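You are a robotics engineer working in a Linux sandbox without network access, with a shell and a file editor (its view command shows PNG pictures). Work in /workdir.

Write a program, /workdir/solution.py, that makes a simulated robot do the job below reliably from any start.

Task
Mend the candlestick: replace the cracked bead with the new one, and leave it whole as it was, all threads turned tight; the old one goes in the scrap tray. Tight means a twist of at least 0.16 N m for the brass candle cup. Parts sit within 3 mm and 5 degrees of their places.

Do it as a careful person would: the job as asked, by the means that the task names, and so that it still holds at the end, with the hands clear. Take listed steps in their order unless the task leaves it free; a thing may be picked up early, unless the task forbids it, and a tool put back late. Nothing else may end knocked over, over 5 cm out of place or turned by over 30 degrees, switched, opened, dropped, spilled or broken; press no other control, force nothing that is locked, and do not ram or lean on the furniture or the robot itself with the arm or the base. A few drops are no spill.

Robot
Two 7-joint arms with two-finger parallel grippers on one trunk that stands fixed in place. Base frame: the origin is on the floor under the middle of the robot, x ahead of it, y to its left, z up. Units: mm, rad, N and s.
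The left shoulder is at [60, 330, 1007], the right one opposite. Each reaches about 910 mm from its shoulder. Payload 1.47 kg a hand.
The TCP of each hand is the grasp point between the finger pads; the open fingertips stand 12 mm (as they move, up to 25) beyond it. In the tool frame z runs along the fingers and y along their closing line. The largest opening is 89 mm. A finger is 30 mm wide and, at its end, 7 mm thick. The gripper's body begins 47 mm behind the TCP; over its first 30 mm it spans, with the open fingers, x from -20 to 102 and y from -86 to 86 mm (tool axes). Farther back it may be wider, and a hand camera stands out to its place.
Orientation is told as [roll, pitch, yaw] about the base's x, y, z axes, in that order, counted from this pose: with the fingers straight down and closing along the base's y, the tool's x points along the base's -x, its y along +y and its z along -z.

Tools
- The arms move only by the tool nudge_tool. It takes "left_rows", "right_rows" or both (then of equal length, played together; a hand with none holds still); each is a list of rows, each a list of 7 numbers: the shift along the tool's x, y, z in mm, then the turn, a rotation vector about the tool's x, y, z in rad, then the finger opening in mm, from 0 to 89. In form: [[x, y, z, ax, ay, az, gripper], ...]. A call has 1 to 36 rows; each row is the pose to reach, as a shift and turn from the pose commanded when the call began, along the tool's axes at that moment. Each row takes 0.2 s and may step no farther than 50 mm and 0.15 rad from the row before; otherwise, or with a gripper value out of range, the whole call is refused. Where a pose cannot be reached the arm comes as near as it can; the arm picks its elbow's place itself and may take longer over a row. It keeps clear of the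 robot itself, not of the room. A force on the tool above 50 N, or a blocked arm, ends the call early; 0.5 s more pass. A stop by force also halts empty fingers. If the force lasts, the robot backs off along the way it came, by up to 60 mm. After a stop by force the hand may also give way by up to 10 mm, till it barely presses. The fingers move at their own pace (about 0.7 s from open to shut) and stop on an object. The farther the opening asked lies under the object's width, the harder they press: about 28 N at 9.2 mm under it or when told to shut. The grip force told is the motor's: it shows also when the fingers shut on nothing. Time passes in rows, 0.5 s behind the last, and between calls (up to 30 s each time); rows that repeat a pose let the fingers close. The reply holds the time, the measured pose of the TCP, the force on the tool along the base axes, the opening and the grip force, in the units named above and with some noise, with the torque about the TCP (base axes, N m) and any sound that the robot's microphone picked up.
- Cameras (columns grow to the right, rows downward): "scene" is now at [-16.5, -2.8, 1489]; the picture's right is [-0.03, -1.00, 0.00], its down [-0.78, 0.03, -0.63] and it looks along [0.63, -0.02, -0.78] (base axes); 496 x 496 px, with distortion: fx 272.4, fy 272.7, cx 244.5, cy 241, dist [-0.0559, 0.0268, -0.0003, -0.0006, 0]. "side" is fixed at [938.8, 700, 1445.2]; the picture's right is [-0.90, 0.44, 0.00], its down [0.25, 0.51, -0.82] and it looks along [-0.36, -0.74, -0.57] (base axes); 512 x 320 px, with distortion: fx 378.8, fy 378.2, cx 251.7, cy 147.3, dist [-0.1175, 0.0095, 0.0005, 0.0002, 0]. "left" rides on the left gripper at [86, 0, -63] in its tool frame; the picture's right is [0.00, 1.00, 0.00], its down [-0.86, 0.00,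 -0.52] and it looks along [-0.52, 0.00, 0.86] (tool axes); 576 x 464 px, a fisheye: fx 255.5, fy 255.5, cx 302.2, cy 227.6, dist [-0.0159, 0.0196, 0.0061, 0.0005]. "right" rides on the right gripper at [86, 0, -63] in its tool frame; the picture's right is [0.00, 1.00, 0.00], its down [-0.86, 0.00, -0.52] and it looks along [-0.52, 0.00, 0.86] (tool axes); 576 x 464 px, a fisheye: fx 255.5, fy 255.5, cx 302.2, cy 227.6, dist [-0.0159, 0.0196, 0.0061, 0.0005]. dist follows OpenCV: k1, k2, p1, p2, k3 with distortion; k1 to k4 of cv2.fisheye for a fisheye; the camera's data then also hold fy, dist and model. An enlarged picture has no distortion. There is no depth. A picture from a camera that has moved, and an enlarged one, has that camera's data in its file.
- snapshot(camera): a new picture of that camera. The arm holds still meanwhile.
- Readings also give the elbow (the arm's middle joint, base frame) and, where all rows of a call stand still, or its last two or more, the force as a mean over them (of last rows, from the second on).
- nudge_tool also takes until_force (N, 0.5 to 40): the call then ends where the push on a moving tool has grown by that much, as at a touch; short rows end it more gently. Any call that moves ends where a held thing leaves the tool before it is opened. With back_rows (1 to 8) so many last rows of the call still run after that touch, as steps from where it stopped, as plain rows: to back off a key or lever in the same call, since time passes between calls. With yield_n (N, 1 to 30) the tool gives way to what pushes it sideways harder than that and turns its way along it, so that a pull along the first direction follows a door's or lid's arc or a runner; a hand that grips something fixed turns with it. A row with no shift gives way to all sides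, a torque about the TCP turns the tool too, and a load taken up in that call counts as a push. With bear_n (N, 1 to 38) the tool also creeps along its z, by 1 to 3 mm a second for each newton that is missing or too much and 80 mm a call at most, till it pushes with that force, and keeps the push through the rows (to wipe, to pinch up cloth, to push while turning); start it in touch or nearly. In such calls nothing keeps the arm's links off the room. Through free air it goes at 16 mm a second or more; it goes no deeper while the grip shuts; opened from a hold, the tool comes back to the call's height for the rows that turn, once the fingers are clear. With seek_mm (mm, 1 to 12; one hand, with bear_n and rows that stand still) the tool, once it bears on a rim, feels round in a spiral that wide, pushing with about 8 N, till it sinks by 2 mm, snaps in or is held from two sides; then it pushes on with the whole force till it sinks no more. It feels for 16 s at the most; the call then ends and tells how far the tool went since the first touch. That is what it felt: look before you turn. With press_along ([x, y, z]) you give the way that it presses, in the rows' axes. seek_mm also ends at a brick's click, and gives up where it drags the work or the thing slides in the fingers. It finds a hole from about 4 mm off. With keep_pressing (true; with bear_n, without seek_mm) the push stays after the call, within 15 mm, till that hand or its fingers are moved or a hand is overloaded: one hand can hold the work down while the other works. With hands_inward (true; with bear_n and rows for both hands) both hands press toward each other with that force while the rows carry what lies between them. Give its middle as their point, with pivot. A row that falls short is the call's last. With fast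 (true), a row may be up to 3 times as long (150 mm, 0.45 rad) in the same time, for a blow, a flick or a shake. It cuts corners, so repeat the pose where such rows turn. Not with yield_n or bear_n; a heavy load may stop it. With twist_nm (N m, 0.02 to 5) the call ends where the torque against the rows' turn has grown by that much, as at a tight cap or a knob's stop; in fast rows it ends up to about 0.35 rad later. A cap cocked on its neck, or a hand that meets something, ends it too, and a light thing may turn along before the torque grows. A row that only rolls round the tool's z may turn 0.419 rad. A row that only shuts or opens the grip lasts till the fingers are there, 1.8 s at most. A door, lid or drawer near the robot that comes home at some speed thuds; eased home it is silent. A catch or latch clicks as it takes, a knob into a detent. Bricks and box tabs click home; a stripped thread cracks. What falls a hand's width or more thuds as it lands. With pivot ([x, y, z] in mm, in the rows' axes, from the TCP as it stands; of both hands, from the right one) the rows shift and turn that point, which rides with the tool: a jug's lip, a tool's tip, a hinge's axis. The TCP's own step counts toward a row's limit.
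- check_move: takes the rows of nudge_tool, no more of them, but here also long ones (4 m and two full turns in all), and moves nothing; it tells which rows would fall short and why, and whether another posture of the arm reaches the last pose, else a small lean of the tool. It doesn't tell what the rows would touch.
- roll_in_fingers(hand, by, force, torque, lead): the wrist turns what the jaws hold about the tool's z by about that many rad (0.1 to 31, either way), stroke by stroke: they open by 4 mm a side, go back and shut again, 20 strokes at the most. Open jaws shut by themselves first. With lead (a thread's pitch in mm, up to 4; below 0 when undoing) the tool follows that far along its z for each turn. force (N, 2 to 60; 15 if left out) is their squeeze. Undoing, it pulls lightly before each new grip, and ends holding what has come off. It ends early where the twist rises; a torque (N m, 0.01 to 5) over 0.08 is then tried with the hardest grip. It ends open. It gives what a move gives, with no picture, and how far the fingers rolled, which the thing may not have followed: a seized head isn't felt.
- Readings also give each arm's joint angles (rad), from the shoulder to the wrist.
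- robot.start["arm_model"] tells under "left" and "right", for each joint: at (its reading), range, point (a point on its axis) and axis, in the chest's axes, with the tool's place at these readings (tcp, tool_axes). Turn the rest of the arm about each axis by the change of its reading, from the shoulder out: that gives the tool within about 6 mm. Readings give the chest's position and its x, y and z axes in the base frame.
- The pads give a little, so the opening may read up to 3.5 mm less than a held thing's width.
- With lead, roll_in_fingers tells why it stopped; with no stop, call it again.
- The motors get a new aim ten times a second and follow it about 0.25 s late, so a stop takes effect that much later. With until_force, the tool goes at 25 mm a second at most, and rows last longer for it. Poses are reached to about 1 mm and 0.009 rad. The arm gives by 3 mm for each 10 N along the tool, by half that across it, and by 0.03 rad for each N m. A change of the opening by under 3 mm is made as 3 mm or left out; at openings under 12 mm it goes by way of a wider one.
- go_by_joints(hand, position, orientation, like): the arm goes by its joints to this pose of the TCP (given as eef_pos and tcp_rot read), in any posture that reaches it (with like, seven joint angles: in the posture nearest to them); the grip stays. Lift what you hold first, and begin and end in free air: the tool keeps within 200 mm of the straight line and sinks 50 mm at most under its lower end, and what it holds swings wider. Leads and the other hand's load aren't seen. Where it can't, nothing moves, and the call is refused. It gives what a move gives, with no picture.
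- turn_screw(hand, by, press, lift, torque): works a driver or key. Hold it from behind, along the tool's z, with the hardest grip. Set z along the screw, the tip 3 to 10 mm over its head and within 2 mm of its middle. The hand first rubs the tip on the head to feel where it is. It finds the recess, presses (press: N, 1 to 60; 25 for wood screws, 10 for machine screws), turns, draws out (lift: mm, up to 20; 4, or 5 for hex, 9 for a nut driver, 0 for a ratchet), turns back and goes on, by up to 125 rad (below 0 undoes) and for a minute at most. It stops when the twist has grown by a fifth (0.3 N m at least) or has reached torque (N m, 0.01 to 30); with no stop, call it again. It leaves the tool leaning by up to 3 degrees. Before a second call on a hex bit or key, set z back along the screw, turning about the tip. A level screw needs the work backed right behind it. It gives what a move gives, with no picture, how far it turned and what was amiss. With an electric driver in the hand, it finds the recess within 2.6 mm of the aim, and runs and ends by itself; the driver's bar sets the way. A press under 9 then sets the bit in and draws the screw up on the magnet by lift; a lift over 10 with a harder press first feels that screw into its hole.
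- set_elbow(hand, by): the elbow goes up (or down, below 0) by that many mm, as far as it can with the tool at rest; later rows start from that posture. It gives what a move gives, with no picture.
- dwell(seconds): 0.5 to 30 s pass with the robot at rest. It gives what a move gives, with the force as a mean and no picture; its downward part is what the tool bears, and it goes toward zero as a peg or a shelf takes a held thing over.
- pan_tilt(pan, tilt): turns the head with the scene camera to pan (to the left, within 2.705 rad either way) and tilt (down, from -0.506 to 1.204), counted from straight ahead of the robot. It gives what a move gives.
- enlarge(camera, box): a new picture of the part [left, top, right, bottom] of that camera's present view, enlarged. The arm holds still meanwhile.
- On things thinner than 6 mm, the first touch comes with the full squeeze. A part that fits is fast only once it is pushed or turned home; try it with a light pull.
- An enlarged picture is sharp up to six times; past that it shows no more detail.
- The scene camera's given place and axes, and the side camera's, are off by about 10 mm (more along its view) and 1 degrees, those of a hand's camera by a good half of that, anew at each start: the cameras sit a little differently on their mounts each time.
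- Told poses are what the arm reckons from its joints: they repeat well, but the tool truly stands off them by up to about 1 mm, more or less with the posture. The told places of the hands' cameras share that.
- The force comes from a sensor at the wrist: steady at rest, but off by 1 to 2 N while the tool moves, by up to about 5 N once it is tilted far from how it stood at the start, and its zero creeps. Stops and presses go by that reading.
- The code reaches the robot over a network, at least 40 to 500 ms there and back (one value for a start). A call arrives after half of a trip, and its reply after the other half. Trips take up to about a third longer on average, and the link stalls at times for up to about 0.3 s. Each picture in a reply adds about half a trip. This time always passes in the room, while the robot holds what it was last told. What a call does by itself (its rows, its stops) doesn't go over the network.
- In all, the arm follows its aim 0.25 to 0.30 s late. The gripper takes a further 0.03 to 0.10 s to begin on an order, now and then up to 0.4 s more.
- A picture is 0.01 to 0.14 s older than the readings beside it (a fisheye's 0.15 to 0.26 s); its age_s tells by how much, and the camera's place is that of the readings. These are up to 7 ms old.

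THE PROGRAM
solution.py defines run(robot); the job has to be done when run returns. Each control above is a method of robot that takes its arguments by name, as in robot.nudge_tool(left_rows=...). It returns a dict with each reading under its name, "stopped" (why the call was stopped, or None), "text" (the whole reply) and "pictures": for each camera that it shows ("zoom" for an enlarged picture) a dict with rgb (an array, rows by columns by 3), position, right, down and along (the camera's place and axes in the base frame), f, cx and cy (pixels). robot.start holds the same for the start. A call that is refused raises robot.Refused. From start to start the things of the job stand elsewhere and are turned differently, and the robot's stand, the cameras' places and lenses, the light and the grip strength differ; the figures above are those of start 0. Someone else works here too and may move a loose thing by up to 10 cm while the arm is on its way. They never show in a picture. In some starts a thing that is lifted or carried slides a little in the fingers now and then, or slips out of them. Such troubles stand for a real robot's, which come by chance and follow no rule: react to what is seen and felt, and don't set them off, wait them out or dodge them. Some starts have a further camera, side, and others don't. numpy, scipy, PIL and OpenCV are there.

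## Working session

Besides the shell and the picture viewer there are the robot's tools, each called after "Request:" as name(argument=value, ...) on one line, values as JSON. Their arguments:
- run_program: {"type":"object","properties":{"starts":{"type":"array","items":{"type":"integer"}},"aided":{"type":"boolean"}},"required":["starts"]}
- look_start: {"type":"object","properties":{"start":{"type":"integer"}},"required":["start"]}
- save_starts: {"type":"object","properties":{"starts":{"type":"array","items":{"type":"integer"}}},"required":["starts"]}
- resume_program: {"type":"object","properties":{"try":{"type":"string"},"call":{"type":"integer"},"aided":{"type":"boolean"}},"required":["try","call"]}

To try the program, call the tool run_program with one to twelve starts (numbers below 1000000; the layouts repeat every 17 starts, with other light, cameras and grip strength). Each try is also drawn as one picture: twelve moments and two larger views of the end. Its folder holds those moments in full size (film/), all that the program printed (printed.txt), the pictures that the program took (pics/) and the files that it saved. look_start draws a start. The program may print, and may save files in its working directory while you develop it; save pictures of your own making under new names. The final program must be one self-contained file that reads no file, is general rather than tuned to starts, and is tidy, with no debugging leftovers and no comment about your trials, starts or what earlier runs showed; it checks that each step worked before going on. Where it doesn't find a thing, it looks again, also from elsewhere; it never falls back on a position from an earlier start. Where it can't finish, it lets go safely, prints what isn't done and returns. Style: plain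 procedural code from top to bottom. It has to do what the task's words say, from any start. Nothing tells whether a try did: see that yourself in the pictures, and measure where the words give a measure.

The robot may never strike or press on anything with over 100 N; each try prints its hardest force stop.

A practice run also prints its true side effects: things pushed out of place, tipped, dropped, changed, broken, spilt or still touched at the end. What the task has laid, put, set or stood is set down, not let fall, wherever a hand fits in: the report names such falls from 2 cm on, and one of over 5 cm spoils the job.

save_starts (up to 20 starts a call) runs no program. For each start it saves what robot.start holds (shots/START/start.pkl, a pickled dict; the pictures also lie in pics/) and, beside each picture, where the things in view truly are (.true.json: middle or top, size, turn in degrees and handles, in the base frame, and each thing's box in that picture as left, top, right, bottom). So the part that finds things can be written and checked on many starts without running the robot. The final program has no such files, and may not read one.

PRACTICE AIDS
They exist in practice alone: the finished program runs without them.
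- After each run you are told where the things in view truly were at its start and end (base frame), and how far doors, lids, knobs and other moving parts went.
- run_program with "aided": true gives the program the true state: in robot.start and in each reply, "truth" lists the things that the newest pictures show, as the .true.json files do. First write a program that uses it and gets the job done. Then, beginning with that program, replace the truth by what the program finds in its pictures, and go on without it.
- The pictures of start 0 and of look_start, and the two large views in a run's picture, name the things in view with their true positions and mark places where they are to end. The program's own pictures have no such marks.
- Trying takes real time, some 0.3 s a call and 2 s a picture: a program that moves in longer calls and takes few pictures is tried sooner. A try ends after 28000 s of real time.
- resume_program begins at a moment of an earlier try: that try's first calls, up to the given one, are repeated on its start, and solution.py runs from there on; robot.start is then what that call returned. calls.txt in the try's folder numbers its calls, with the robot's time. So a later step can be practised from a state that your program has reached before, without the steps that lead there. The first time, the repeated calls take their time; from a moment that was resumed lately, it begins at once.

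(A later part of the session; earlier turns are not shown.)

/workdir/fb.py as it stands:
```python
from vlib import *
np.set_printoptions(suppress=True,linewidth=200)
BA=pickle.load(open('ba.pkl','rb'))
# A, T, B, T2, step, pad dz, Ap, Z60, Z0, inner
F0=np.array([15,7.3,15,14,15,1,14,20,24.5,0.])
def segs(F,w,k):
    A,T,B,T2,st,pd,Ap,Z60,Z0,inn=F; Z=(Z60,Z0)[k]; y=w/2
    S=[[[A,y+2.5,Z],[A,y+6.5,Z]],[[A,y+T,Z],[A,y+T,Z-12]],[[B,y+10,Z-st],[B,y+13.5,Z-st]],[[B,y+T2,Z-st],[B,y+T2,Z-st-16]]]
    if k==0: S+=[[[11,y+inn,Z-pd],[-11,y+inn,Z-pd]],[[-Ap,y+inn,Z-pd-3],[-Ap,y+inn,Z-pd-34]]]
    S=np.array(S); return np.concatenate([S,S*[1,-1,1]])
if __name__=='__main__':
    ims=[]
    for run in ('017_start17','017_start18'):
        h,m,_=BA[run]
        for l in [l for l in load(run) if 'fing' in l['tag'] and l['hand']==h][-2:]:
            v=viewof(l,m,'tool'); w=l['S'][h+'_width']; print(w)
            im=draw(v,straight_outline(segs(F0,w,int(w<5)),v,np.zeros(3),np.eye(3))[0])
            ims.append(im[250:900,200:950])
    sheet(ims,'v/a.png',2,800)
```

View /workdir/v/a.png

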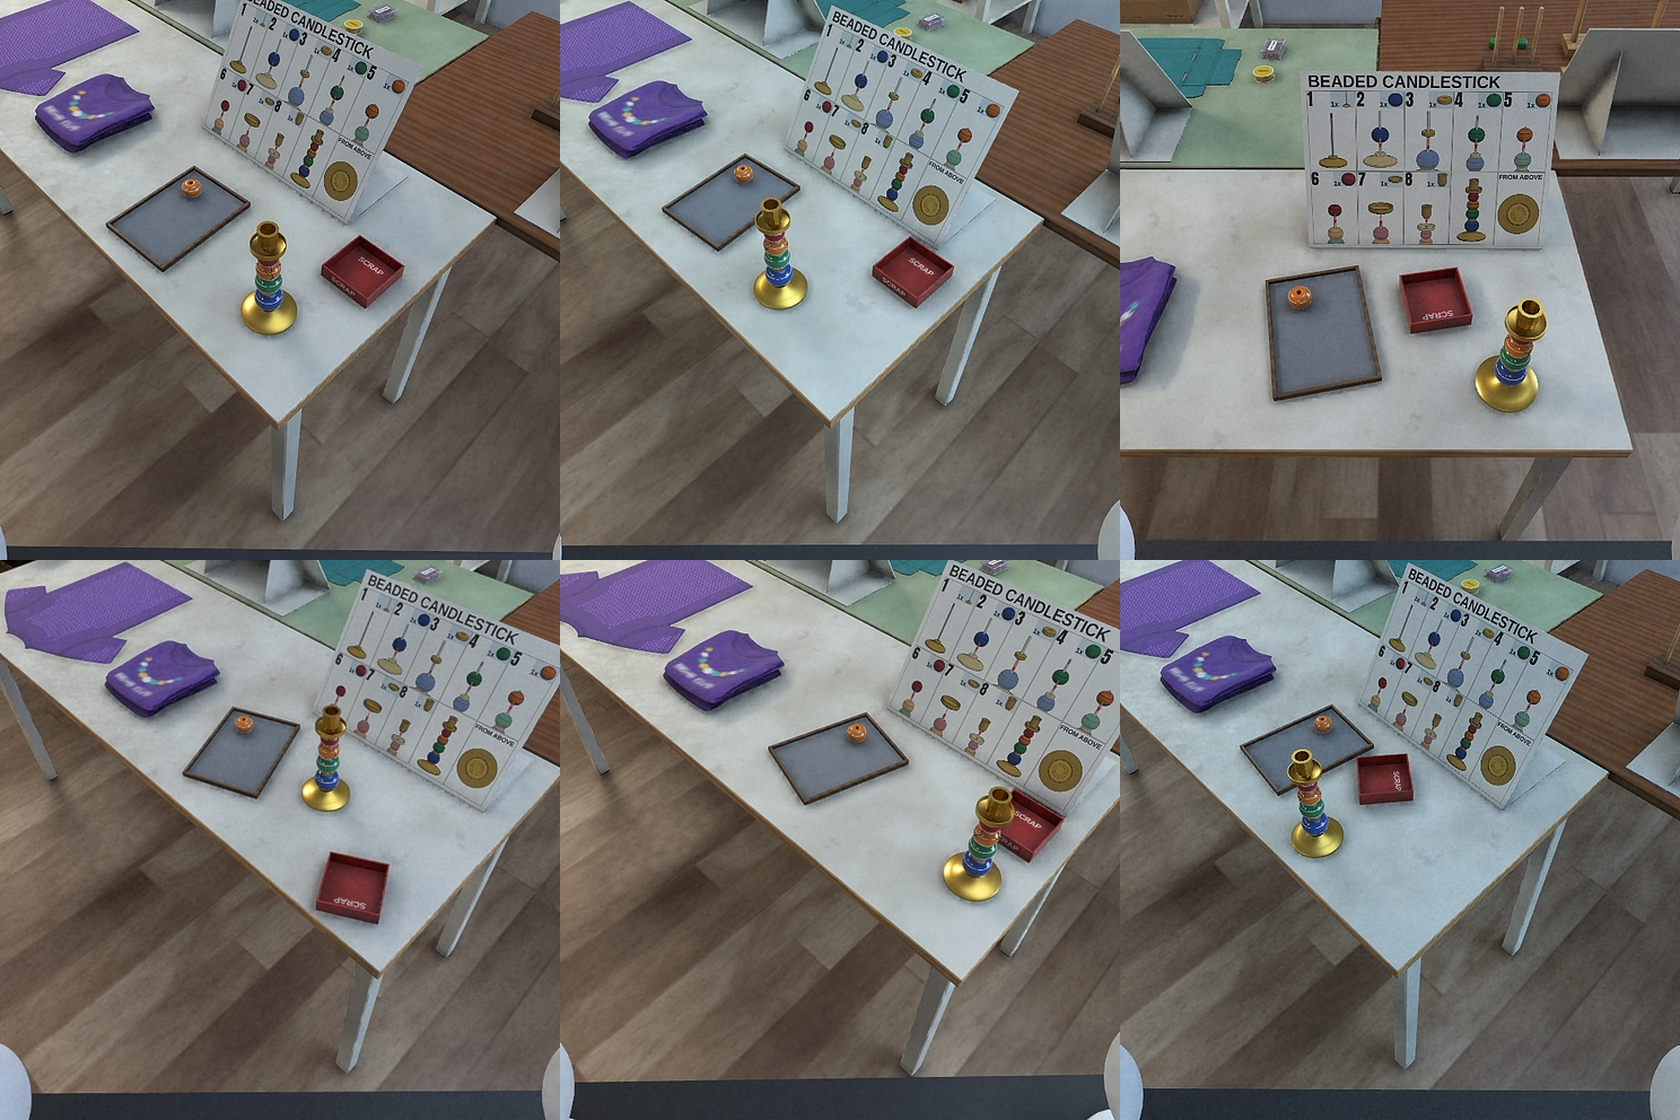

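```bash
cd /workdir && ls && cat src/a_motion.py
```

```text
ba.pkl
ba.py
ba2.pkl
ba2.py
e1.py
e2.py
e3.py
e4.py
e5.py
e6.py
e7.py
e8.py
e9.py
fb.pkl
fb.py
fb2.py
mk.py
pics
runs
sheet.py
shots
solution.py
src
start0
summ.py
t1.py
t2.py
t3.py
turns.sh
v
vlib.py
xlib.py
"""Replace the cracked bead of a beaded candlestick. Units: mm, rad, N."""
import cv2
import numpy as np
from scipy import ndimage
from scipy.spatial.transform import Rotation

HANDS = ("left", "right")
SHOULDER = {"left": np.array([60.0, 330.0, 1007.0]), "right": np.array([60.0, -330.0, 1007.0])}
REACH = 636.0
UP = np.array([0.0, 0.0, 1.0])

now = {}
world = {}
mount = {}


class Trouble(Exception):
    """A step has not worked."""


# ---------------------------------------------------------------- poses and moves

def turn(vector):
    return Rotation.from_rotvec(vector).as_matrix()


def level(angle):
    return np.array([np.cos(angle), np.sin(angle), 0.0])


def bearing(vector):
    return np.arctan2(vector[1], vector[0])


def wrap(angle):
    return (angle + np.pi) % (2 * np.pi) - np.pi


def make_pose(position, heading, lean=0.0, toward=0.0):
    """Position, heading of the camera's side, and the lean of the fingers toward a bearing."""
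    return np.array([*position, heading, lean * np.sin(toward), -lean * np.cos(toward)], float)


def axes_of(pose):
    return turn([pose[4], pose[5], 0]) @ turn(pose[3] * UP) @ np.diag([1.0, -1.0, -1.0])


def shifted(pose, shift):
    return pose + np.array([*shift, 0, 0, 0])


def note(reply):
    now.update({key: value for key, value in reply.items() if key.startswith(HANDS)})
    return reply


def tool(hand):
    axes = Rotation.from_euler("xyz", now[hand + "_tcp_rot"]).as_matrix() @ np.diag([-1.0, 1.0, -1.0])
    return np.array(now[hand + "_eef_pos"], float), axes


def outward(hand, position):
    return bearing(np.asarray(position)[:2] - SHOULDER[hand][:2])


def pose_now(hand):
    """The hand's pose, with the heading counted on the same side as its wrist joint stands."""
    position, axes = tool(hand)
    z = axes[:, 2]
    pose = make_pose(position, 0.0, np.arccos(np.clip(-z[2], -1, 1)), bearing(z))
    heading = bearing(turn([pose[4], pose[5], 0]).T @ axes[:, 0])
    wrist = now[hand + "_joint angles"][6] * (1 if hand == "left" else -1)
    near = outward(hand, position) + wrist
    pose[3] = near + wrap(heading - near)
    return pose


def wrist_of(hand, pose):
    z = axes_of(pose)[:, 2]
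    back = pose[:3] - 247 * z
    side = SHOULDER[hand] - back
    side -= z * (side @ z)
    return back, back + 76 * side / np.linalg.norm(side)


def spare_reach(hand, pose):
    return REACH - np.linalg.norm(wrist_of(hand, pose)[1] - SHOULDER[hand])


def clearance(hand, pose, width=60.0):
    """The least gap between the candlestick and the arm with its hand and load."""
    if "stick" not in world:
        return 1000.0
    back, wrist = wrist_of(hand, pose)
    side = width / 2
    local = np.array([[0, 0, 15, 28], [0, side + 4, 5, 18], [0, -side - 4, 5, 18], [0, side + 20, -45, 24],
                      [0, -side - 20, -45, 24], [86, 0, -63, 22], [60, 0, -110, 22], [0, 0, -85, 45],
                      [0, 0, -130, 48], [0, 0, -180, 48], [0, 0, -247, 50]], float)
    points = np.vstack([pose[:3] + local[:, :3] @ axes_of(pose).T, np.linspace(SHOULDER[hand], wrist, 14)])
    radii = np.r_[local[:, 3], np.full(14, 55.0)]
    offset = points - world["stick"]
    aside = np.maximum(np.hypot(offset[:, 0], offset[:, 1]) - 26, 0)
    above = np.maximum(offset[:, 2] - 199, 0)
    return np.min(np.hypot(aside, above) - radii)


def steps_along(poses, step):
    path = []
    for a, b in zip(poses, poses[1:]):
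        count = max(np.linalg.norm((b - a)[:3]) / step, (abs(b[3] - a[3]) + np.linalg.norm((b - a)[4:])) / 0.13, 1)
        path += list(np.linspace(a, b, int(np.ceil(count)) + 1)[1:])
    return path


def move(robot, hand, poses, width, step=30.0, rest=0, **options):
    """Goes in straight lines through the poses; ends early where a call is stopped."""
    path = steps_along([pose_now(hand), *poses], step)
    path += path[-1:] * rest
    while path:
        position, axes = tool(hand)
        rows = []
        while path and len(rows) < 36:
            rotation = Rotation.from_matrix(axes.T @ axes_of(path[0])).as_rotvec()
            row = np.r_[axes.T @ (path[0][:3] - position), rotation, width]
            gap = row - (rows[-1] if rows else 0)
            if np.linalg.norm(gap[:3]) > 48 or np.linalg.norm(gap[3:6]) > 0.145 or np.linalg.norm(rotation) > 2.4:
                break
            rows.append(row)
            path.pop(0)
        if not rows:
            raise Trouble(f"the {hand} arm does not follow its path")
        reply = note(robot.nudge_tool(**{hand + "_rows": np.array(rows).tolist()}, **options))
        if reply["stopped"]:
            break
    return reply


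def within_reach(hand, pose):
    while spare_reach(hand, pose) < 0 and np.linalg.norm(pose[:2] - SHOULDER[hand][:2]) > 300:
        pose = shifted(pose, -5 * level(outward(hand, pose)))
    return pose


def travel(robot, hand, goal, width):
    """Goes through free air to a pose, by a route that keeps the whole arm off the candlestick."""
    start = pose_now(hand)
    top = max(start[2], goal[2])
    heights = [top] + [z for z in world["table"] + np.array([260, 290, 340]) if z > top]
    routes = [[goal]]
    for z in heights:
        routes.append([within_reach(hand, shifted(end, (z - end[2]) * UP)) for end in (start, goal)] + [goal])
    wanted = min(30, clearance(hand, start) - 2, clearance(hand, goal) - 2)
    gaps = [min(wanted, *(clearance(hand, pose) for pose in steps_along([start, *route], 15))) for route in routes]
    reply = move(robot, hand, routes[int(np.argmax(gaps))], width, rest=1)
    if reply["stopped"] or np.linalg.norm(tool(hand)[0] - goal[:3]) > 8:
        raise Trouble(f"the {hand} hand did not get to {goal[:3].round()}: {reply['stopped']}")


def set_width(robot, hand, width):
    note(robot.nudge_tool(**{hand + "_rows": [[0, 0, 0, 0, 0, 0, float(width)]]}))
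    return now[hand + "_width"]


def park_pose(hand):
    side = 1 if hand == "left" else -1
    return make_pose([330, 450 * side, 1130], 0.4 * side)


def park(robot, hand):
    """Takes the hand by its joints to the robot's side, with the elbow up."""
    pose = park_pose(hand)
    note(robot.go_by_joints(hand=hand, position=pose[:3].tolist(), orientation=[0.0, 0.0, float(wrap(pose[3] + np.pi))],
                            like=[-0.4, -0.55, 0.0, 2.1, 0.0, 1.6, 0.0]))
```

```bash
cd /workdir && cat src/b_fit.py && cat src/dbg.py && cat src/collect2.py
```

```text
# ---------------------------------------------------------------- fitting outlines to pictures

def project(view, points):
    x, y, z = np.moveaxis((np.asarray(points, float) - view["position"]) @ view["axes"], -1, 0)
    radius = np.hypot(x, y) + 1e-9
    if view.get("model") == "fisheye":
        angle = np.arctan2(radius, z)
        scale = angle * np.polyval([*view["dist"][3::-1], 1], angle ** 2) / radius
    else:
        scale = 1 / np.maximum(z, 1e-3)
        if "dist" in view:
            scale = scale * np.polyval([view["dist"][1], view["dist"][0], 1], np.minimum(radius * scale, 1.5) ** 2)
    return np.stack([view["cx"] + view["f"] * x * scale, view["cy"] + view["f"] * y * scale], -1)


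def sample(image, pixels):
    """The image's values at these pixel places; zero outside it."""
    flat = np.clip(pixels.reshape(-1, 2), -9, 9999).astype(np.float32)
    flat = np.vstack([flat, np.zeros((-len(flat) % 1024, 2), np.float32)]).reshape(-1, 1024, 2)
    values = cv2.remap(image, flat, None, cv2.INTER_LINEAR).reshape(-1, *image.shape[2:])
    return values[:pixels.size // 2].reshape(*pixels.shape[:-1], *image.shape[2:])


def inside(view, pixels, margin=3):
    return np.all((pixels > margin) & (pixels < np.array(view["rgb"].shape[1::-1]) - margin), -1)


def circles(profile, count=72):
    angles = np.arange(count) * 2 * np.pi / count
    return np.concatenate([np.c_[r * np.cos(angles), r * np.sin(angles), np.full(count, h)] for r, h in profile])


def normals_of(tangents):
    return tangents[:, ::-1] * [1, -1] / (np.linalg.norm(tangents, axis=1, keepdims=True) + 1e-9)


def turned_outline(shape, view, origin, axes):
    """Visible outline points, with their normals in the picture, of a stack of convex turned bodies."""
    points, normals, covers = [], [], []
    for profile, solid in shape[::-1]:
        cloud = origin + circles(profile) @ axes.T
        pixels = project(view, cloud).astype(np.float32)
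        order = cv2.convexHull(pixels, returnPoints=False).ravel()
        loop = np.r_[order, order[0]]
        length = np.r_[0, np.cumsum(np.linalg.norm(np.diff(pixels[loop], axis=0), axis=1))]
        stations = np.linspace(0, length[-1], int(np.clip(length[-1] / 9, 24, 90)), endpoint=False)
        ring = np.stack([np.interp(stations, length, cloud[loop, k]) for k in range(3)], 1)
        seen = project(view, ring)
        shown = inside(view, seen)
        for cover in covers:
            shown &= np.array([cv2.pointPolygonTest(cover, tuple(map(float, pixel)), True) < -3 for pixel in seen])
        points.append(ring[shown])
        normals.append(normals_of(np.roll(seen, -1, 0) - np.roll(seen, 1, 0))[shown])
        if solid:
            covers.append(pixels[order])
    return np.concatenate(points), np.concatenate(normals)


def straight_outline(segments, view, origin, axes):
    ends = origin + segments @ axes.T
    shares = [np.linspace(0.1, 0.9, int(4 + np.linalg.norm(b - a) / 2))[:, None] for a, b in ends]
    points = np.concatenate([a + share * (b - a) for share, (a, b) in zip(shares, ends)])
    normals = np.repeat(normals_of(np.diff(project(view, ends), axis=1)[:, 0]), [len(share) for share in shares], 0)
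    shown = inside(view, project(view, points))
    return points[shown], normals[shown]


def edge_strength(view, blur, pixels, normals):
    """The colour step across the normals, less the step along the outline, at that blur."""
    blur = max(blur, 0.8)
    image = cv2.GaussianBlur(np.sqrt(view["rgb"].astype(np.float32) / 255), (0, 0), blur)
    across, down = (sample(cv2.Sobel(image, -1, *order), pixels) * (blur * 2.5 / 8) for order in ((1, 0), (0, 1)))
    square = np.linalg.norm(across * normals[..., :1] + down * normals[..., 1:], axis=-1)
    askew = np.linalg.norm(across * normals[..., 1:] - down * normals[..., :1], axis=-1)
    return np.maximum(square - askew, 0)


def pixels_per_mm(view, point):
    return view["f"] / ((point - view["position"]) @ view["axes"][:, 2])


def search_edges(views, outline, origin, axes, shifts, step):
    """The shift of the body, out of those given, that lays its outline best on the pictures' edges."""
    score = np.zeros(len(shifts))
    for view in views:
        points, normals = outline(view, origin, axes)
        stride = max(1, len(points) // 120)
        pixels = project(view, points[::stride] + shifts[:, None])
        strength = edge_strength(view, 0.5 * step * pixels_per_mm(view, origin), pixels, normals[::stride])
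        score += np.sum(strength / (strength + 0.08), 1) / max(pixels.shape[1], 1)
    return origin + shifts[np.argmax(score)]


def nearest_edges(view, points, normals, span):
    """How far along its normal, in pixels, the best edge lies from each outline point, and its strength."""
    offsets = np.linspace(-span, span, 25)
    pixels = project(view, points)[:, None] + offsets[:, None] * normals[:, None]
    strength = edge_strength(view, span / 8, pixels, normals[:, None])
    peaks = strength[:, 1:-1] * (strength[:, 1:-1] >= np.maximum(strength[:, :-2], strength[:, 2:]))
    best = 1 + np.argmax(peaks / (peaks + 0.1) * np.exp(-(offsets[1:-1] / span) ** 2), 1)
    before, peak, after = (strength[np.arange(len(best)), best + k] for k in (-1, 0, 1))
    fine = np.clip(0.5 * (after - before) / np.maximum(2 * peak - before - after, 1e-6), -1, 1)
    return offsets[best] + fine * (offsets[1] - offsets[0]), peak * (peak >= np.maximum(before, after))


def fit_edges(views, outline, origin, axes, spread, spans=(3, 3, 2, 2, 1.3, 1.3, 0.9, 0.9)):
    """Moves a body until its outline lies on the edges. Spread: how free its three shifts and three turns are.

    Returns its origin, its axes and the share of the outline that has met an edge.
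    """
    moved = np.zeros(6)
    stiffness = np.diag(1 / np.maximum(spread, 1e-6) ** 2)
    for span in spans:
        matrix, vector, met = stiffness.copy(), -stiffness @ moved, []
        for view in views:
            points, normals = outline(view, origin, axes)
            if len(points) < 10:
                return origin, axes, 0.0
            scale = pixels_per_mm(view, origin)
            offset, strength = nearest_edges(view, points, normals, max(span * scale, 2.5))
            offset /= scale
            motions = [*np.eye(3), *(np.cross(axis, points - origin) for axis in np.eye(3))]
            pixels = project(view, points)
            effect = np.stack([np.sum((project(view, points + 1e-3 * motion) - pixels) * normals, 1)
                               for motion in motions], 1) / (1e-3 * scale)
            weight = strength / (strength + 0.05) / (1 + (offset / (0.3 * span)) ** 2) ** 2 / 0.5 ** 2
            matrix += effect.T @ (effect * weight[:, None])
            vector += effect.T @ (offset * weight)
            met.append(np.mean((np.abs(offset) < max(0.5, 1 / scale)) & (strength > 0.025)))
        change = np.linalg.solve(matrix, vector)
        moved += change
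        origin, axes = origin + change[:3], turn(change[3:]) @ axes
    return origin, axes, min(met)


def grid(spans, step):
    ticks = [np.arange(-round(span / step), round(span / step) + 1) * step for span in spans]
    return np.stack(np.meshgrid(*ticks, indexing="ij"), -1).reshape(-1, len(spans))

# ---------------------------------------------------------------- practice only
import pickle, time
LOG=[]
TRUE={}
class Spy:
    def __init__(s,robot,verbose=True):
        s.r=robot; s.start=robot.start; s.Refused=robot.Refused; s.n=0; s.verbose=verbose
        for t in robot.start.get('truth',[]) or []: TRUE[t['name']]=t
    def __getattr__(s,name):
        f=getattr(s.r,name)
        def g(**kw):
            r=f(**kw); s.n+=1
            for t in r.get('truth',[]) or []:
                if 'centre' in t or 'centre' not in TRUE.get(t['name'],{}): TRUE[t['name']]=t
            if name in('enlarge','snapshot'):
                pic=r['pictures'].get('zoom') or r['pictures'][kw['camera']]
                LOG.append(dict(tag=f"{s.n} {TAG[0]}",hand=kw['camera'],pic=dict(pic),S=dict(now),truth=r.get('truth'),mount=dict(mount),world=dict(world)))
            elif s.verbose:
                h=kw.get('hand') or ('left' if 'left_rows' in kw else 'right')
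                ex=[l for l in r['text'].split('\n') if not l.startswith(('left_','right_','time_s','chest','head pan','left joints','right joints'))]
                o={k:v for k,v in kw.items() if not k.endswith('_rows') and k not in('hand','like')}
                dbg(f"  #{s.n} {name[:5]} {h[0]} t{r.get('time_s')}",r.get(h+'_eef_pos'),r.get(h+'_tcp_rot'),'F',r.get(h+'_force'),'T',r.get(h+'_wrist_torque'),'w',r.get(h+'_width'),'g',r.get(h+'_grip_force'),'q',np.round(r.get(h+'_joint angles',[]),1).tolist(),o or '',ex or '')
            return r
        return g
TAG=['']
OUT=open('log.txt','w')
def dbg(*a):
    print(*a,file=OUT,flush=True)
def save():
    for l in LOG:
        if 'rgb' in l['pic'] and isinstance(l['pic']['rgb'],np.ndarray): l['pic']['png']=cv2.imencode('.png',l['pic'].pop('rgb'))[1].tobytes()
    pickle.dump(LOG,open('log.pkl','wb'))

def project(c,P):
    d=np.asarray(P,float)-c['position']; x,y,z=d@c['right'],d@c['down'],d@c['along']
    if c.get('model')=='fisheye':
        r=np.hypot(x,y)+1e-9; t=np.arctan2(r,z); k=c['dist']; s=t*(1+k[0]*t**2+k[1]*t**4+k[2]*t**6+k[3]*t**8)/r
        u,v=x*s,y*s
    else:
        u,v=x/z,y/z
    return np.stack([c['cx']+c['f']*u,c['cy']+c.get('fy',c['f'])*v],-1)
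AL=np.array([-0.5179,0,0.8555]); DN=np.array([-0.8555,0,-0.5179])
def zoom(robot,h,pts,tag,pad=14):
    c={k:v for k,v in robot.start['pictures'][h].items() if k!='rgb'}
    p,R=tool(h); c.update(position=p+R@[86,0,-63],right=R[:,1],down=R@DN,along=R@AL)
    uv=project(c,pts); m=(uv.min(0)+uv.max(0))/2; s=max(48,(uv.max(0)-uv.min(0)).max()/2+pad)
    TAG[0]=tag
    robot.enlarge(camera=h,box=[int(max(0,m[0]-s)),int(max(0,m[1]-s)),int(min(576,m[0]+s)),int(min(464,m[1]+s))])
def ring(c,r): return np.array([c+r*level(a) for a in np.arange(12)*np.pi/6])
def fingers(robot,h):
    for w,box in ((60,[162,150,442,430]),(0,[212,180,392,360])):
        set_width(robot,h,w); TAG[0]=f'fing{w}'
        robot.enlarge(camera=h,box=box)
    set_width(robot,h,89)
def run(robot):
    robot=Spy(robot); note(robot.start); world['table']=740.
    for h in HANDS: park(robot,h)
    robot.snapshot(camera='scene')
    stick=np.array([*TRUE['candlestick foot']['centre'][:2],740.]); world['stick']=stick
    h=min(HANDS,key=lambda h:np.linalg.norm(stick-SHOULDER[h]))
    az=outward(h,stick)
    def look(): zoom(robot,h,np.vstack([ring(stick,46),ring(stick+[0,0,170],26),ring(stick+[0,0,199],15)]),'stick',pad=20)
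    for t in (1.57,0,-1.57):
        for z in (228,270,330):
            travel(robot,h,make_pose(stick+[0,0,z],az+t),89); look()
        fingers(robot,h)
    for dx,z in((-70,240),(-120,200),(60,260)):
        travel(robot,h,make_pose(stick+[0,0,z]-dx*level(az-1.57),az-1.57),89); look()
    for lean,z,d in ((0.5,200,70),(0.9,150,90)):
        travel(robot,h,make_pose(stick+[0,0,z]+d*level(az-1.57),az-1.57,lean,az+1.57),89); look()
    travel(robot,h,make_pose(stick+[0,0,245],az-1.57),0)
    move(robot,h,[make_pose(stick+[0,0,215],az-1.57)],0,step=1,until_force=2)
    note(robot.dwell(seconds=1))
    travel(robot,h,make_pose(stick+[0,0,260],az-1.57),0)
    spot=stick+[130,0,0]
    travel(robot,h,make_pose(spot+[0,0,260],az-0.5),0)
    travel(robot,h,make_pose(spot+[0,0,40],az-0.5),0); fingers(robot,h); set_width(robot,h,0)
    move(robot,h,[make_pose(spot+[0,0,15],az-0.5)],0,step=1,until_force=2)
    note(robot.dwell(seconds=1))
    for w in (30,60,89):
        travel(robot,h,make_pose(spot+[0,0,32],az-0.5),w); set_width(robot,h,w)
        move(robot,h,[make_pose(spot+[0,0,5],az-0.5)],w,step=1,until_force=2)
        note(robot.dwell(seconds=1))
    save()
```

```bash
cd /workdir && cat vlib.py && cat sheet.py && cat t2.py && cat ba2.py && ls runs
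```

```text
import numpy as np,cv2,glob,pickle
from functools import partial
from sheet import *
exec(open('/workdir/src/a_motion.py').read()); exec(open('/workdir/src/b_fit.py').read())
AL=np.array([-0.5179,0,0.8555]); DN=np.array([-0.8555,0,-0.5179]); AL/=np.linalg.norm(AL); DN/=np.linalg.norm(DN)
NOM=(np.array([86.,0,-63]),np.c_[[0,1,0],DN,AL])
def toolof(l):
    now.update(l['S']); return tool(l['hand'])
def viewof(l,m=NOM,frame='base'):
    v=dict(l['pic'])
    if l['hand'] not in HANDS:
        v['axes']=np.c_[v['right'],v['down'],v['along']]; return v
    p,R=toolof(l) if frame=='base' else (np.zeros(3),np.eye(3))
    v['position']=p+R@m[0]; v['axes']=R@m[1]; return v
def draw(v,pts,col=(255,0,255),im=None,k=2):
    if im is None: im=cv2.resize(v['rgb'],None,fx=k,fy=k,interpolation=cv2.INTER_CUBIC)
    for u in project(v,pts): cv2.circle(im,tuple(np.round(((u+0.5)*k-0.5)*16).astype(int).tolist()),24,col,-1,cv2.LINE_AA,4)
    return im
def ball(r,h,z0=0,n=9):
    zs=np.linspace(-h/2,h/2,n); return [(np.sqrt(r*r-z*z),z0+h/2+z) for z in zs]
import sys,pickle,glob,numpy as np,cv2
from PIL import Image,ImageDraw
def load(run):
    d=glob.glob(f"/workdir/runs/{int(run):03d}_*")[0] if str(run).isdigit() else glob.glob("/workdir/runs/*"+run)[-1]
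    L=pickle.load(open(d+'/log.pkl','rb'))
    for l in L:
        if 'png' in l['pic']: l['pic']['rgb']=cv2.imdecode(np.frombuffer(l['pic'].pop('png'),np.uint8),1)
    return L
def sheet(ims,out='v/a.png',cols=3,size=576,labels=None):
    rows=(len(ims)+cols-1)//cols
    S=Image.new('RGB',(size*cols,size*rows))
    for i,a in enumerate(ims):
        im=Image.fromarray(a) if not isinstance(a,Image.Image) else a
        k=size/max(im.size); im=im.resize((int(im.size[0]*k),int(im.size[1]*k)),Image.LANCZOS)
        if labels: ImageDraw.Draw(im).text((4,4),str(labels[i]),fill=(255,0,255))
        S.paste(im,(size*(i%cols),size*(i//cols)))
    S.save(out)
if __name__=='__main__':
    L=load(sys.argv[1])
    idx=eval(sys.argv[2]) if len(sys.argv)>2 else range(len(L))
    cols=int(sys.argv[3]) if len(sys.argv)>3 else 3; size=int(sys.argv[4]) if len(sys.argv)>4 else 500
    sheet([L[i]['pic']['rgb'] for i in idx],'v/a.png',cols,size,[f"{i} {L[i]['tag']}" for i in idx])
from vlib import *
np.set_printoptions(suppress=True,linewidth=200)
B2=pickle.load(open('ba2.pkl','rb'))
FING=np.array([[[14.6,2.5,20.05],[14.6,7,20.05]],[[14.6,7.8,20],[14.6,7.8,2]],[[6.3,11.5,11],[6.3,14.5,11]],[[6.3,14.94,11],[6.3,14.94,-6]],[[12,.29,20.1],[-12,.29,20.1]],[[-15.15,.29,17],[-15.15,.29,-15]]])
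def fo(v,o,a):
    S=FING+[0,v['w']/2,0]; return straight_outline(np.concatenate([S,S*[1,-1,1]]),v,o,a)
def sph(r,z,h): return [(r*np.sqrt(1-(s/(.89*r))**2),z+s) for s in np.linspace(-h/2,h/2,9)]
STICK=[([(45.9,2.6),(45.9,6.1)],True),(sph(23,43,34),True),(sph(21,84.3,31),True),(sph(19,114,29),True),([(26,161.7),(26,170)],True),([(15.2,199)],True),([(10.85,199)],False)]
ol=partial(turned_outline,STICK)
for (run,h),(m,st) in B2.items():
    A=load(run); V=[]
    for l in A:
        if l['hand']==h and 'fing60' in l['tag']:
            v=viewof(l,NOM,'tool'); v['w']=l['S'][h+'_width']; V.append(v)
    for Vs in ([V[0]],V[:2]):
        o=search_edges(Vs,fo,np.zeros(3),np.eye(3),grid((12,12,30),1.5)@NOM[1].T,1.5)
        o,a,q=fit_edges(Vs,fo,o,np.eye(3),np.array([9,9,9,.008,.008,.008]),(2,2,1.5,1.5,1,1,.7,.7))
        m2=(a.T@(NOM[0]-o),a.T@NOM[1])
        L=[l for l in A if 'stick' in l['tag']]; L=L[:4] if len(L)==4 else [L[0],L[3],L[6]]; E=[];Q=[]
        for sub in ([0],[1],[2],[0,1],[0,2]):
            W=[viewof(L[i],m2) for i in sub]
            p,a,qq=fit_edges(W,ol,st+[0,0,0],np.eye(3),np.array([9,9,9,.003,.003,0]),(2,1.5,1,1,.8)); E.append((p+a@[0,0,171]-st-[0,0,171]).round(2).tolist()); Q.append(qq)
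        print(run,len(Vs),round(q,2),(m2[0]-m[0]).round(1),(Rotation.from_matrix(m2[1]@m[1].T).as_rotvec()*1000).round(0),E,np.round(min(Q),2))
from fb import *
import sys
FS=float(sys.argv[1])
FB=pickle.load(open('fb.pkl','rb'))
PR=dict(A=(15.5,1),T=(7,1),B=(7.8,2),T2=(14,1),st=(11.6,1),pd=(0,2),Ap=(14.2,1),Z60=(20.9,.2),Z0=(24,.2),inn=(0,.3),w0=(-3.2,1),fs=(1,FS),
 fr=(46,.3),fh0=(1,2),fh1=(4.5,1),pr=(25.8,.3),pt=(170,.1),pb=(162,1),lr=(15,.5),lz=(199,.05),br=(10.7,.5),
 r1=(23,.5),z1=(43,1),c1=(21,3),r2=(21,.5),z2=(84.5,1),c2=(19.5,3),r3=(19,.5),z3=(114.5,1),c3=(18,3),r4=(16.5,.5),z4=(142,1),c4=(16,3))
K=list(PR); G0=np.array([PR[k][0] for k in K],float); GS=np.array([PR[k][1] for k in K]); G=G0.copy(); ng=len(G)
def sph(r,z,c,h): return [(r*np.sqrt(1-(s/c)**2),z+s) for s in np.linspace(-h/2,h/2,13)]
def bodies(G):
    g=dict(zip(K,G))
    return [([(g['fr'],g['fh0']),(g['fr'],g['fh1'])],1)]+[(sph(g[f'r{i}'],g[f'z{i}'],g[f'c{i}'],h),1) for i,h in zip((1,2,3,4),(34,31,29,26))]+[([(g['pr'],g['pb']),(g['pr'],g['pt'])],1),([(12.5,170),(12.8,195)],2),([(g['lr'],g['lz'])],1),([(g['br'],g['lz'])],0)]
def ids_of(v,o):
    out=[];cov=[]
    for bi,(prof,solid) in list(enumerate(bodies(G)))[::-1]:
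        cloud=o+circles(prof); px=project(v,cloud).astype(np.float32); order=cv2.convexHull(px,returnPoints=False).ravel(); loop=np.r_[order,order[0]]
        ln=np.r_[0,np.cumsum(np.linalg.norm(np.diff(px[loop],axis=0),axis=1))]; s=np.interp(np.linspace(0,ln[-1],60,endpoint=False),ln,np.arange(len(loop)))
        i=s.astype(int); t=(s-i)[:,None]; a,b=loop[i],loop[i+1]; seen=project(v,cloud[a]*(1-t)+cloud[b]*t); sh=inside(v,seen)
        for c in cov: sh&=np.array([cv2.pointPolygonTest(c,tuple(map(float,p)),True)<-3 for p in seen])
        if solid!=2: out.append((bi,a[sh],b[sh],t[sh],normals_of(np.roll(seen,-1,0)-np.roll(seen,1,0))[sh]))
        if solid: cov.append(px[order])
    return out
def spts(G,o,ids):
    B=bodies(G); out=[]
    for bi,a,b,t,_ in ids:
        c=circles(B[bi][0]); out.append(o+c[a]*(1-t)+c[b]*t)
    return np.concatenate(out)
SH=np.linspace(.1,.9,9)[None,:,None]
def fpts(G,w):
    S=segs(G[:10],w if w>5 else G[10],int(w<5)); return (S[:,:1]+SH*(S[:,1:]-S[:,:1])).reshape(-1,3),S
D=[]
for run in list(BA)[1:]+['018_start34']:
    A=load(run); h=[l for l in A if 'stick' in l['tag']][0]['hand']; V=[]
    for l in A:
        if l['hand']==h and ('fing' in l['tag'] or 'stick' in l['tag']):
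            v=viewof(l,NOM,'tool'); v['w']=l['S'][h+'_width']; v['slopes']={}; v['T']=toolof(l) if 'stick' in l['tag'] else None; V.append(v)
            if v['T']: st=l['world']['stick']
    Fv=[v for v in V if not v['T']]; F=np.array([14.5,7.8,6.2,15,9.07,0,15.2,20.6,24.0,0.28])
    ol=lambda v,o,a: straight_outline(segs(F,v['w'] if v['w']>5 else -3.2,int(v['w']<5)),v,o,a)
    o=search_edges(Fv,ol,np.zeros(3),np.eye(3),grid((12,12,30),1.5)@NOM[1].T,1.5)
    o,a,q=fit_edges(Fv,ol,o,np.eye(3),np.array([9,9,9,.01,.01,.01]),(2,2,1.5,1.5,1,1))
    D.append(dict(run=run,h=h,V=V,st=st,P=np.r_[a.T@(NOM[0]-o)-NOM[0],Rotation.from_matrix(a.T).as_rotvec(),0,0,0]))
def view(v,P,G):
    p,R=v['T'] or (np.zeros(3),np.eye(3))
    return dict(v,position=p+R@(NOM[0]+P[:3]),axes=R@turn(P[3:6])@NOM[1],f=v['f']*G[11])
n=ng+9*len(D); G[:10]=F
for span in [2,2,2,1.5,1.5,1.5,1,1,1,1,.8,.8,.8,.8]:
    H=np.zeros((n,n)); b=np.zeros(n); res=[[],[]]; H[range(ng),range(ng)]=1/GS**2; b[:ng]=(G0-G)/GS**2
    for k,d in enumerate(D):
        P=d['P']; ix=np.r_[0:ng,ng+9*k:ng+9*k+9]; S=np.array([20,20,20,.02,.02,.02,2,2,.7]); H[ix[ng:],ix[ng:]]+=1/S**2; b[ix[ng:]]-=P/S**2; d['draw']=[]
        for v0 in d['V']:
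            v=view(v0,P,G)
            if v['T']:
                ids=ids_of(v,d['st']+P[6:]); N=np.concatenate([i[4] for i in ids]); fn=lambda G,P: spts(G,d['st']+P[6:],ids); sc=pixels_per_mm(v,d['st']+[0,0,150]); sp=span; act=range(10,ng+9); sig=3. if k<6 else 1.5
            else:
                N=np.repeat(normals_of(np.diff(project(v,fpts(G,v['w'])[1]),axis=1)[:,0]),9,0); fn=lambda G,P: fpts(G,v['w'])[0]; sc=pixels_per_mm(v,np.zeros(3)); sp=span*.7; act=[*range(12),*range(ng,ng+6)]; sig=1.
            X=fn(G,P); u=project(v,X); off,st=nearest_edges(v,X,N,max(2.5,sp*sc)); J=np.zeros((len(X),ng+9))
            for j in act:
                e=np.zeros(ng+9); e[j]=1e-4
                J[:,j]=np.sum((project(view(v0,P+e[ng:],G+e[:ng]),fn(G+e[:ng],P+e[ng:]))-u)*N,1)/1e-4
            w=st/(st+.05)/(1+(off/sc/(.4*sp))**2)**2/sig**2
            H[np.ix_(ix,ix)]+=J.T@(J*w[:,None]); b[ix]+=J.T@(w*off); res[bool(v['T'])].append(np.median(np.abs(off)))
            if v['T']: d['draw'].append((v,X))
    x=np.linalg.solve(H,b); G=G+x[:ng]
    for k,d in enumerate(D): d['P']=d['P']+x[ng+9*k:ng+9*k+9]
print({k:round(float(g),2) for k,g in zip(K,G)},np.mean(res[0]).round(2),np.mean(res[1]).round(2))
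for d in D: P=d['P']; print(d['run'],d['h'],P[:3].round(2),(P[3:6]*1000).round(1),P[6:].round(2))
pickle.dump({(d['run'],d['h']):((NOM[0]+d['P'][:3],turn(d['P'][3:6])@NOM[1]),d['st']+d['P'][6:]) for d in D},open('ba2.pkl','wb'))
Image.fromarray(np.hstack([draw(*D[-1]['draw'][i])[30:1100,300:830] for i in(0,10,12,13)])).resize((1696,856),Image.LANCZOS).save('v/a.png')
002_start0
003_start0
004_start0
005_start0
006_start0
007_start0
008_start0
009_start0
010_start0
011_start0
012_start0
013_start0
014_start0
015_start0
016_start8
017_start17
017_start18
017_start20
017_start21
017_start22
017_start26
018_start34
```

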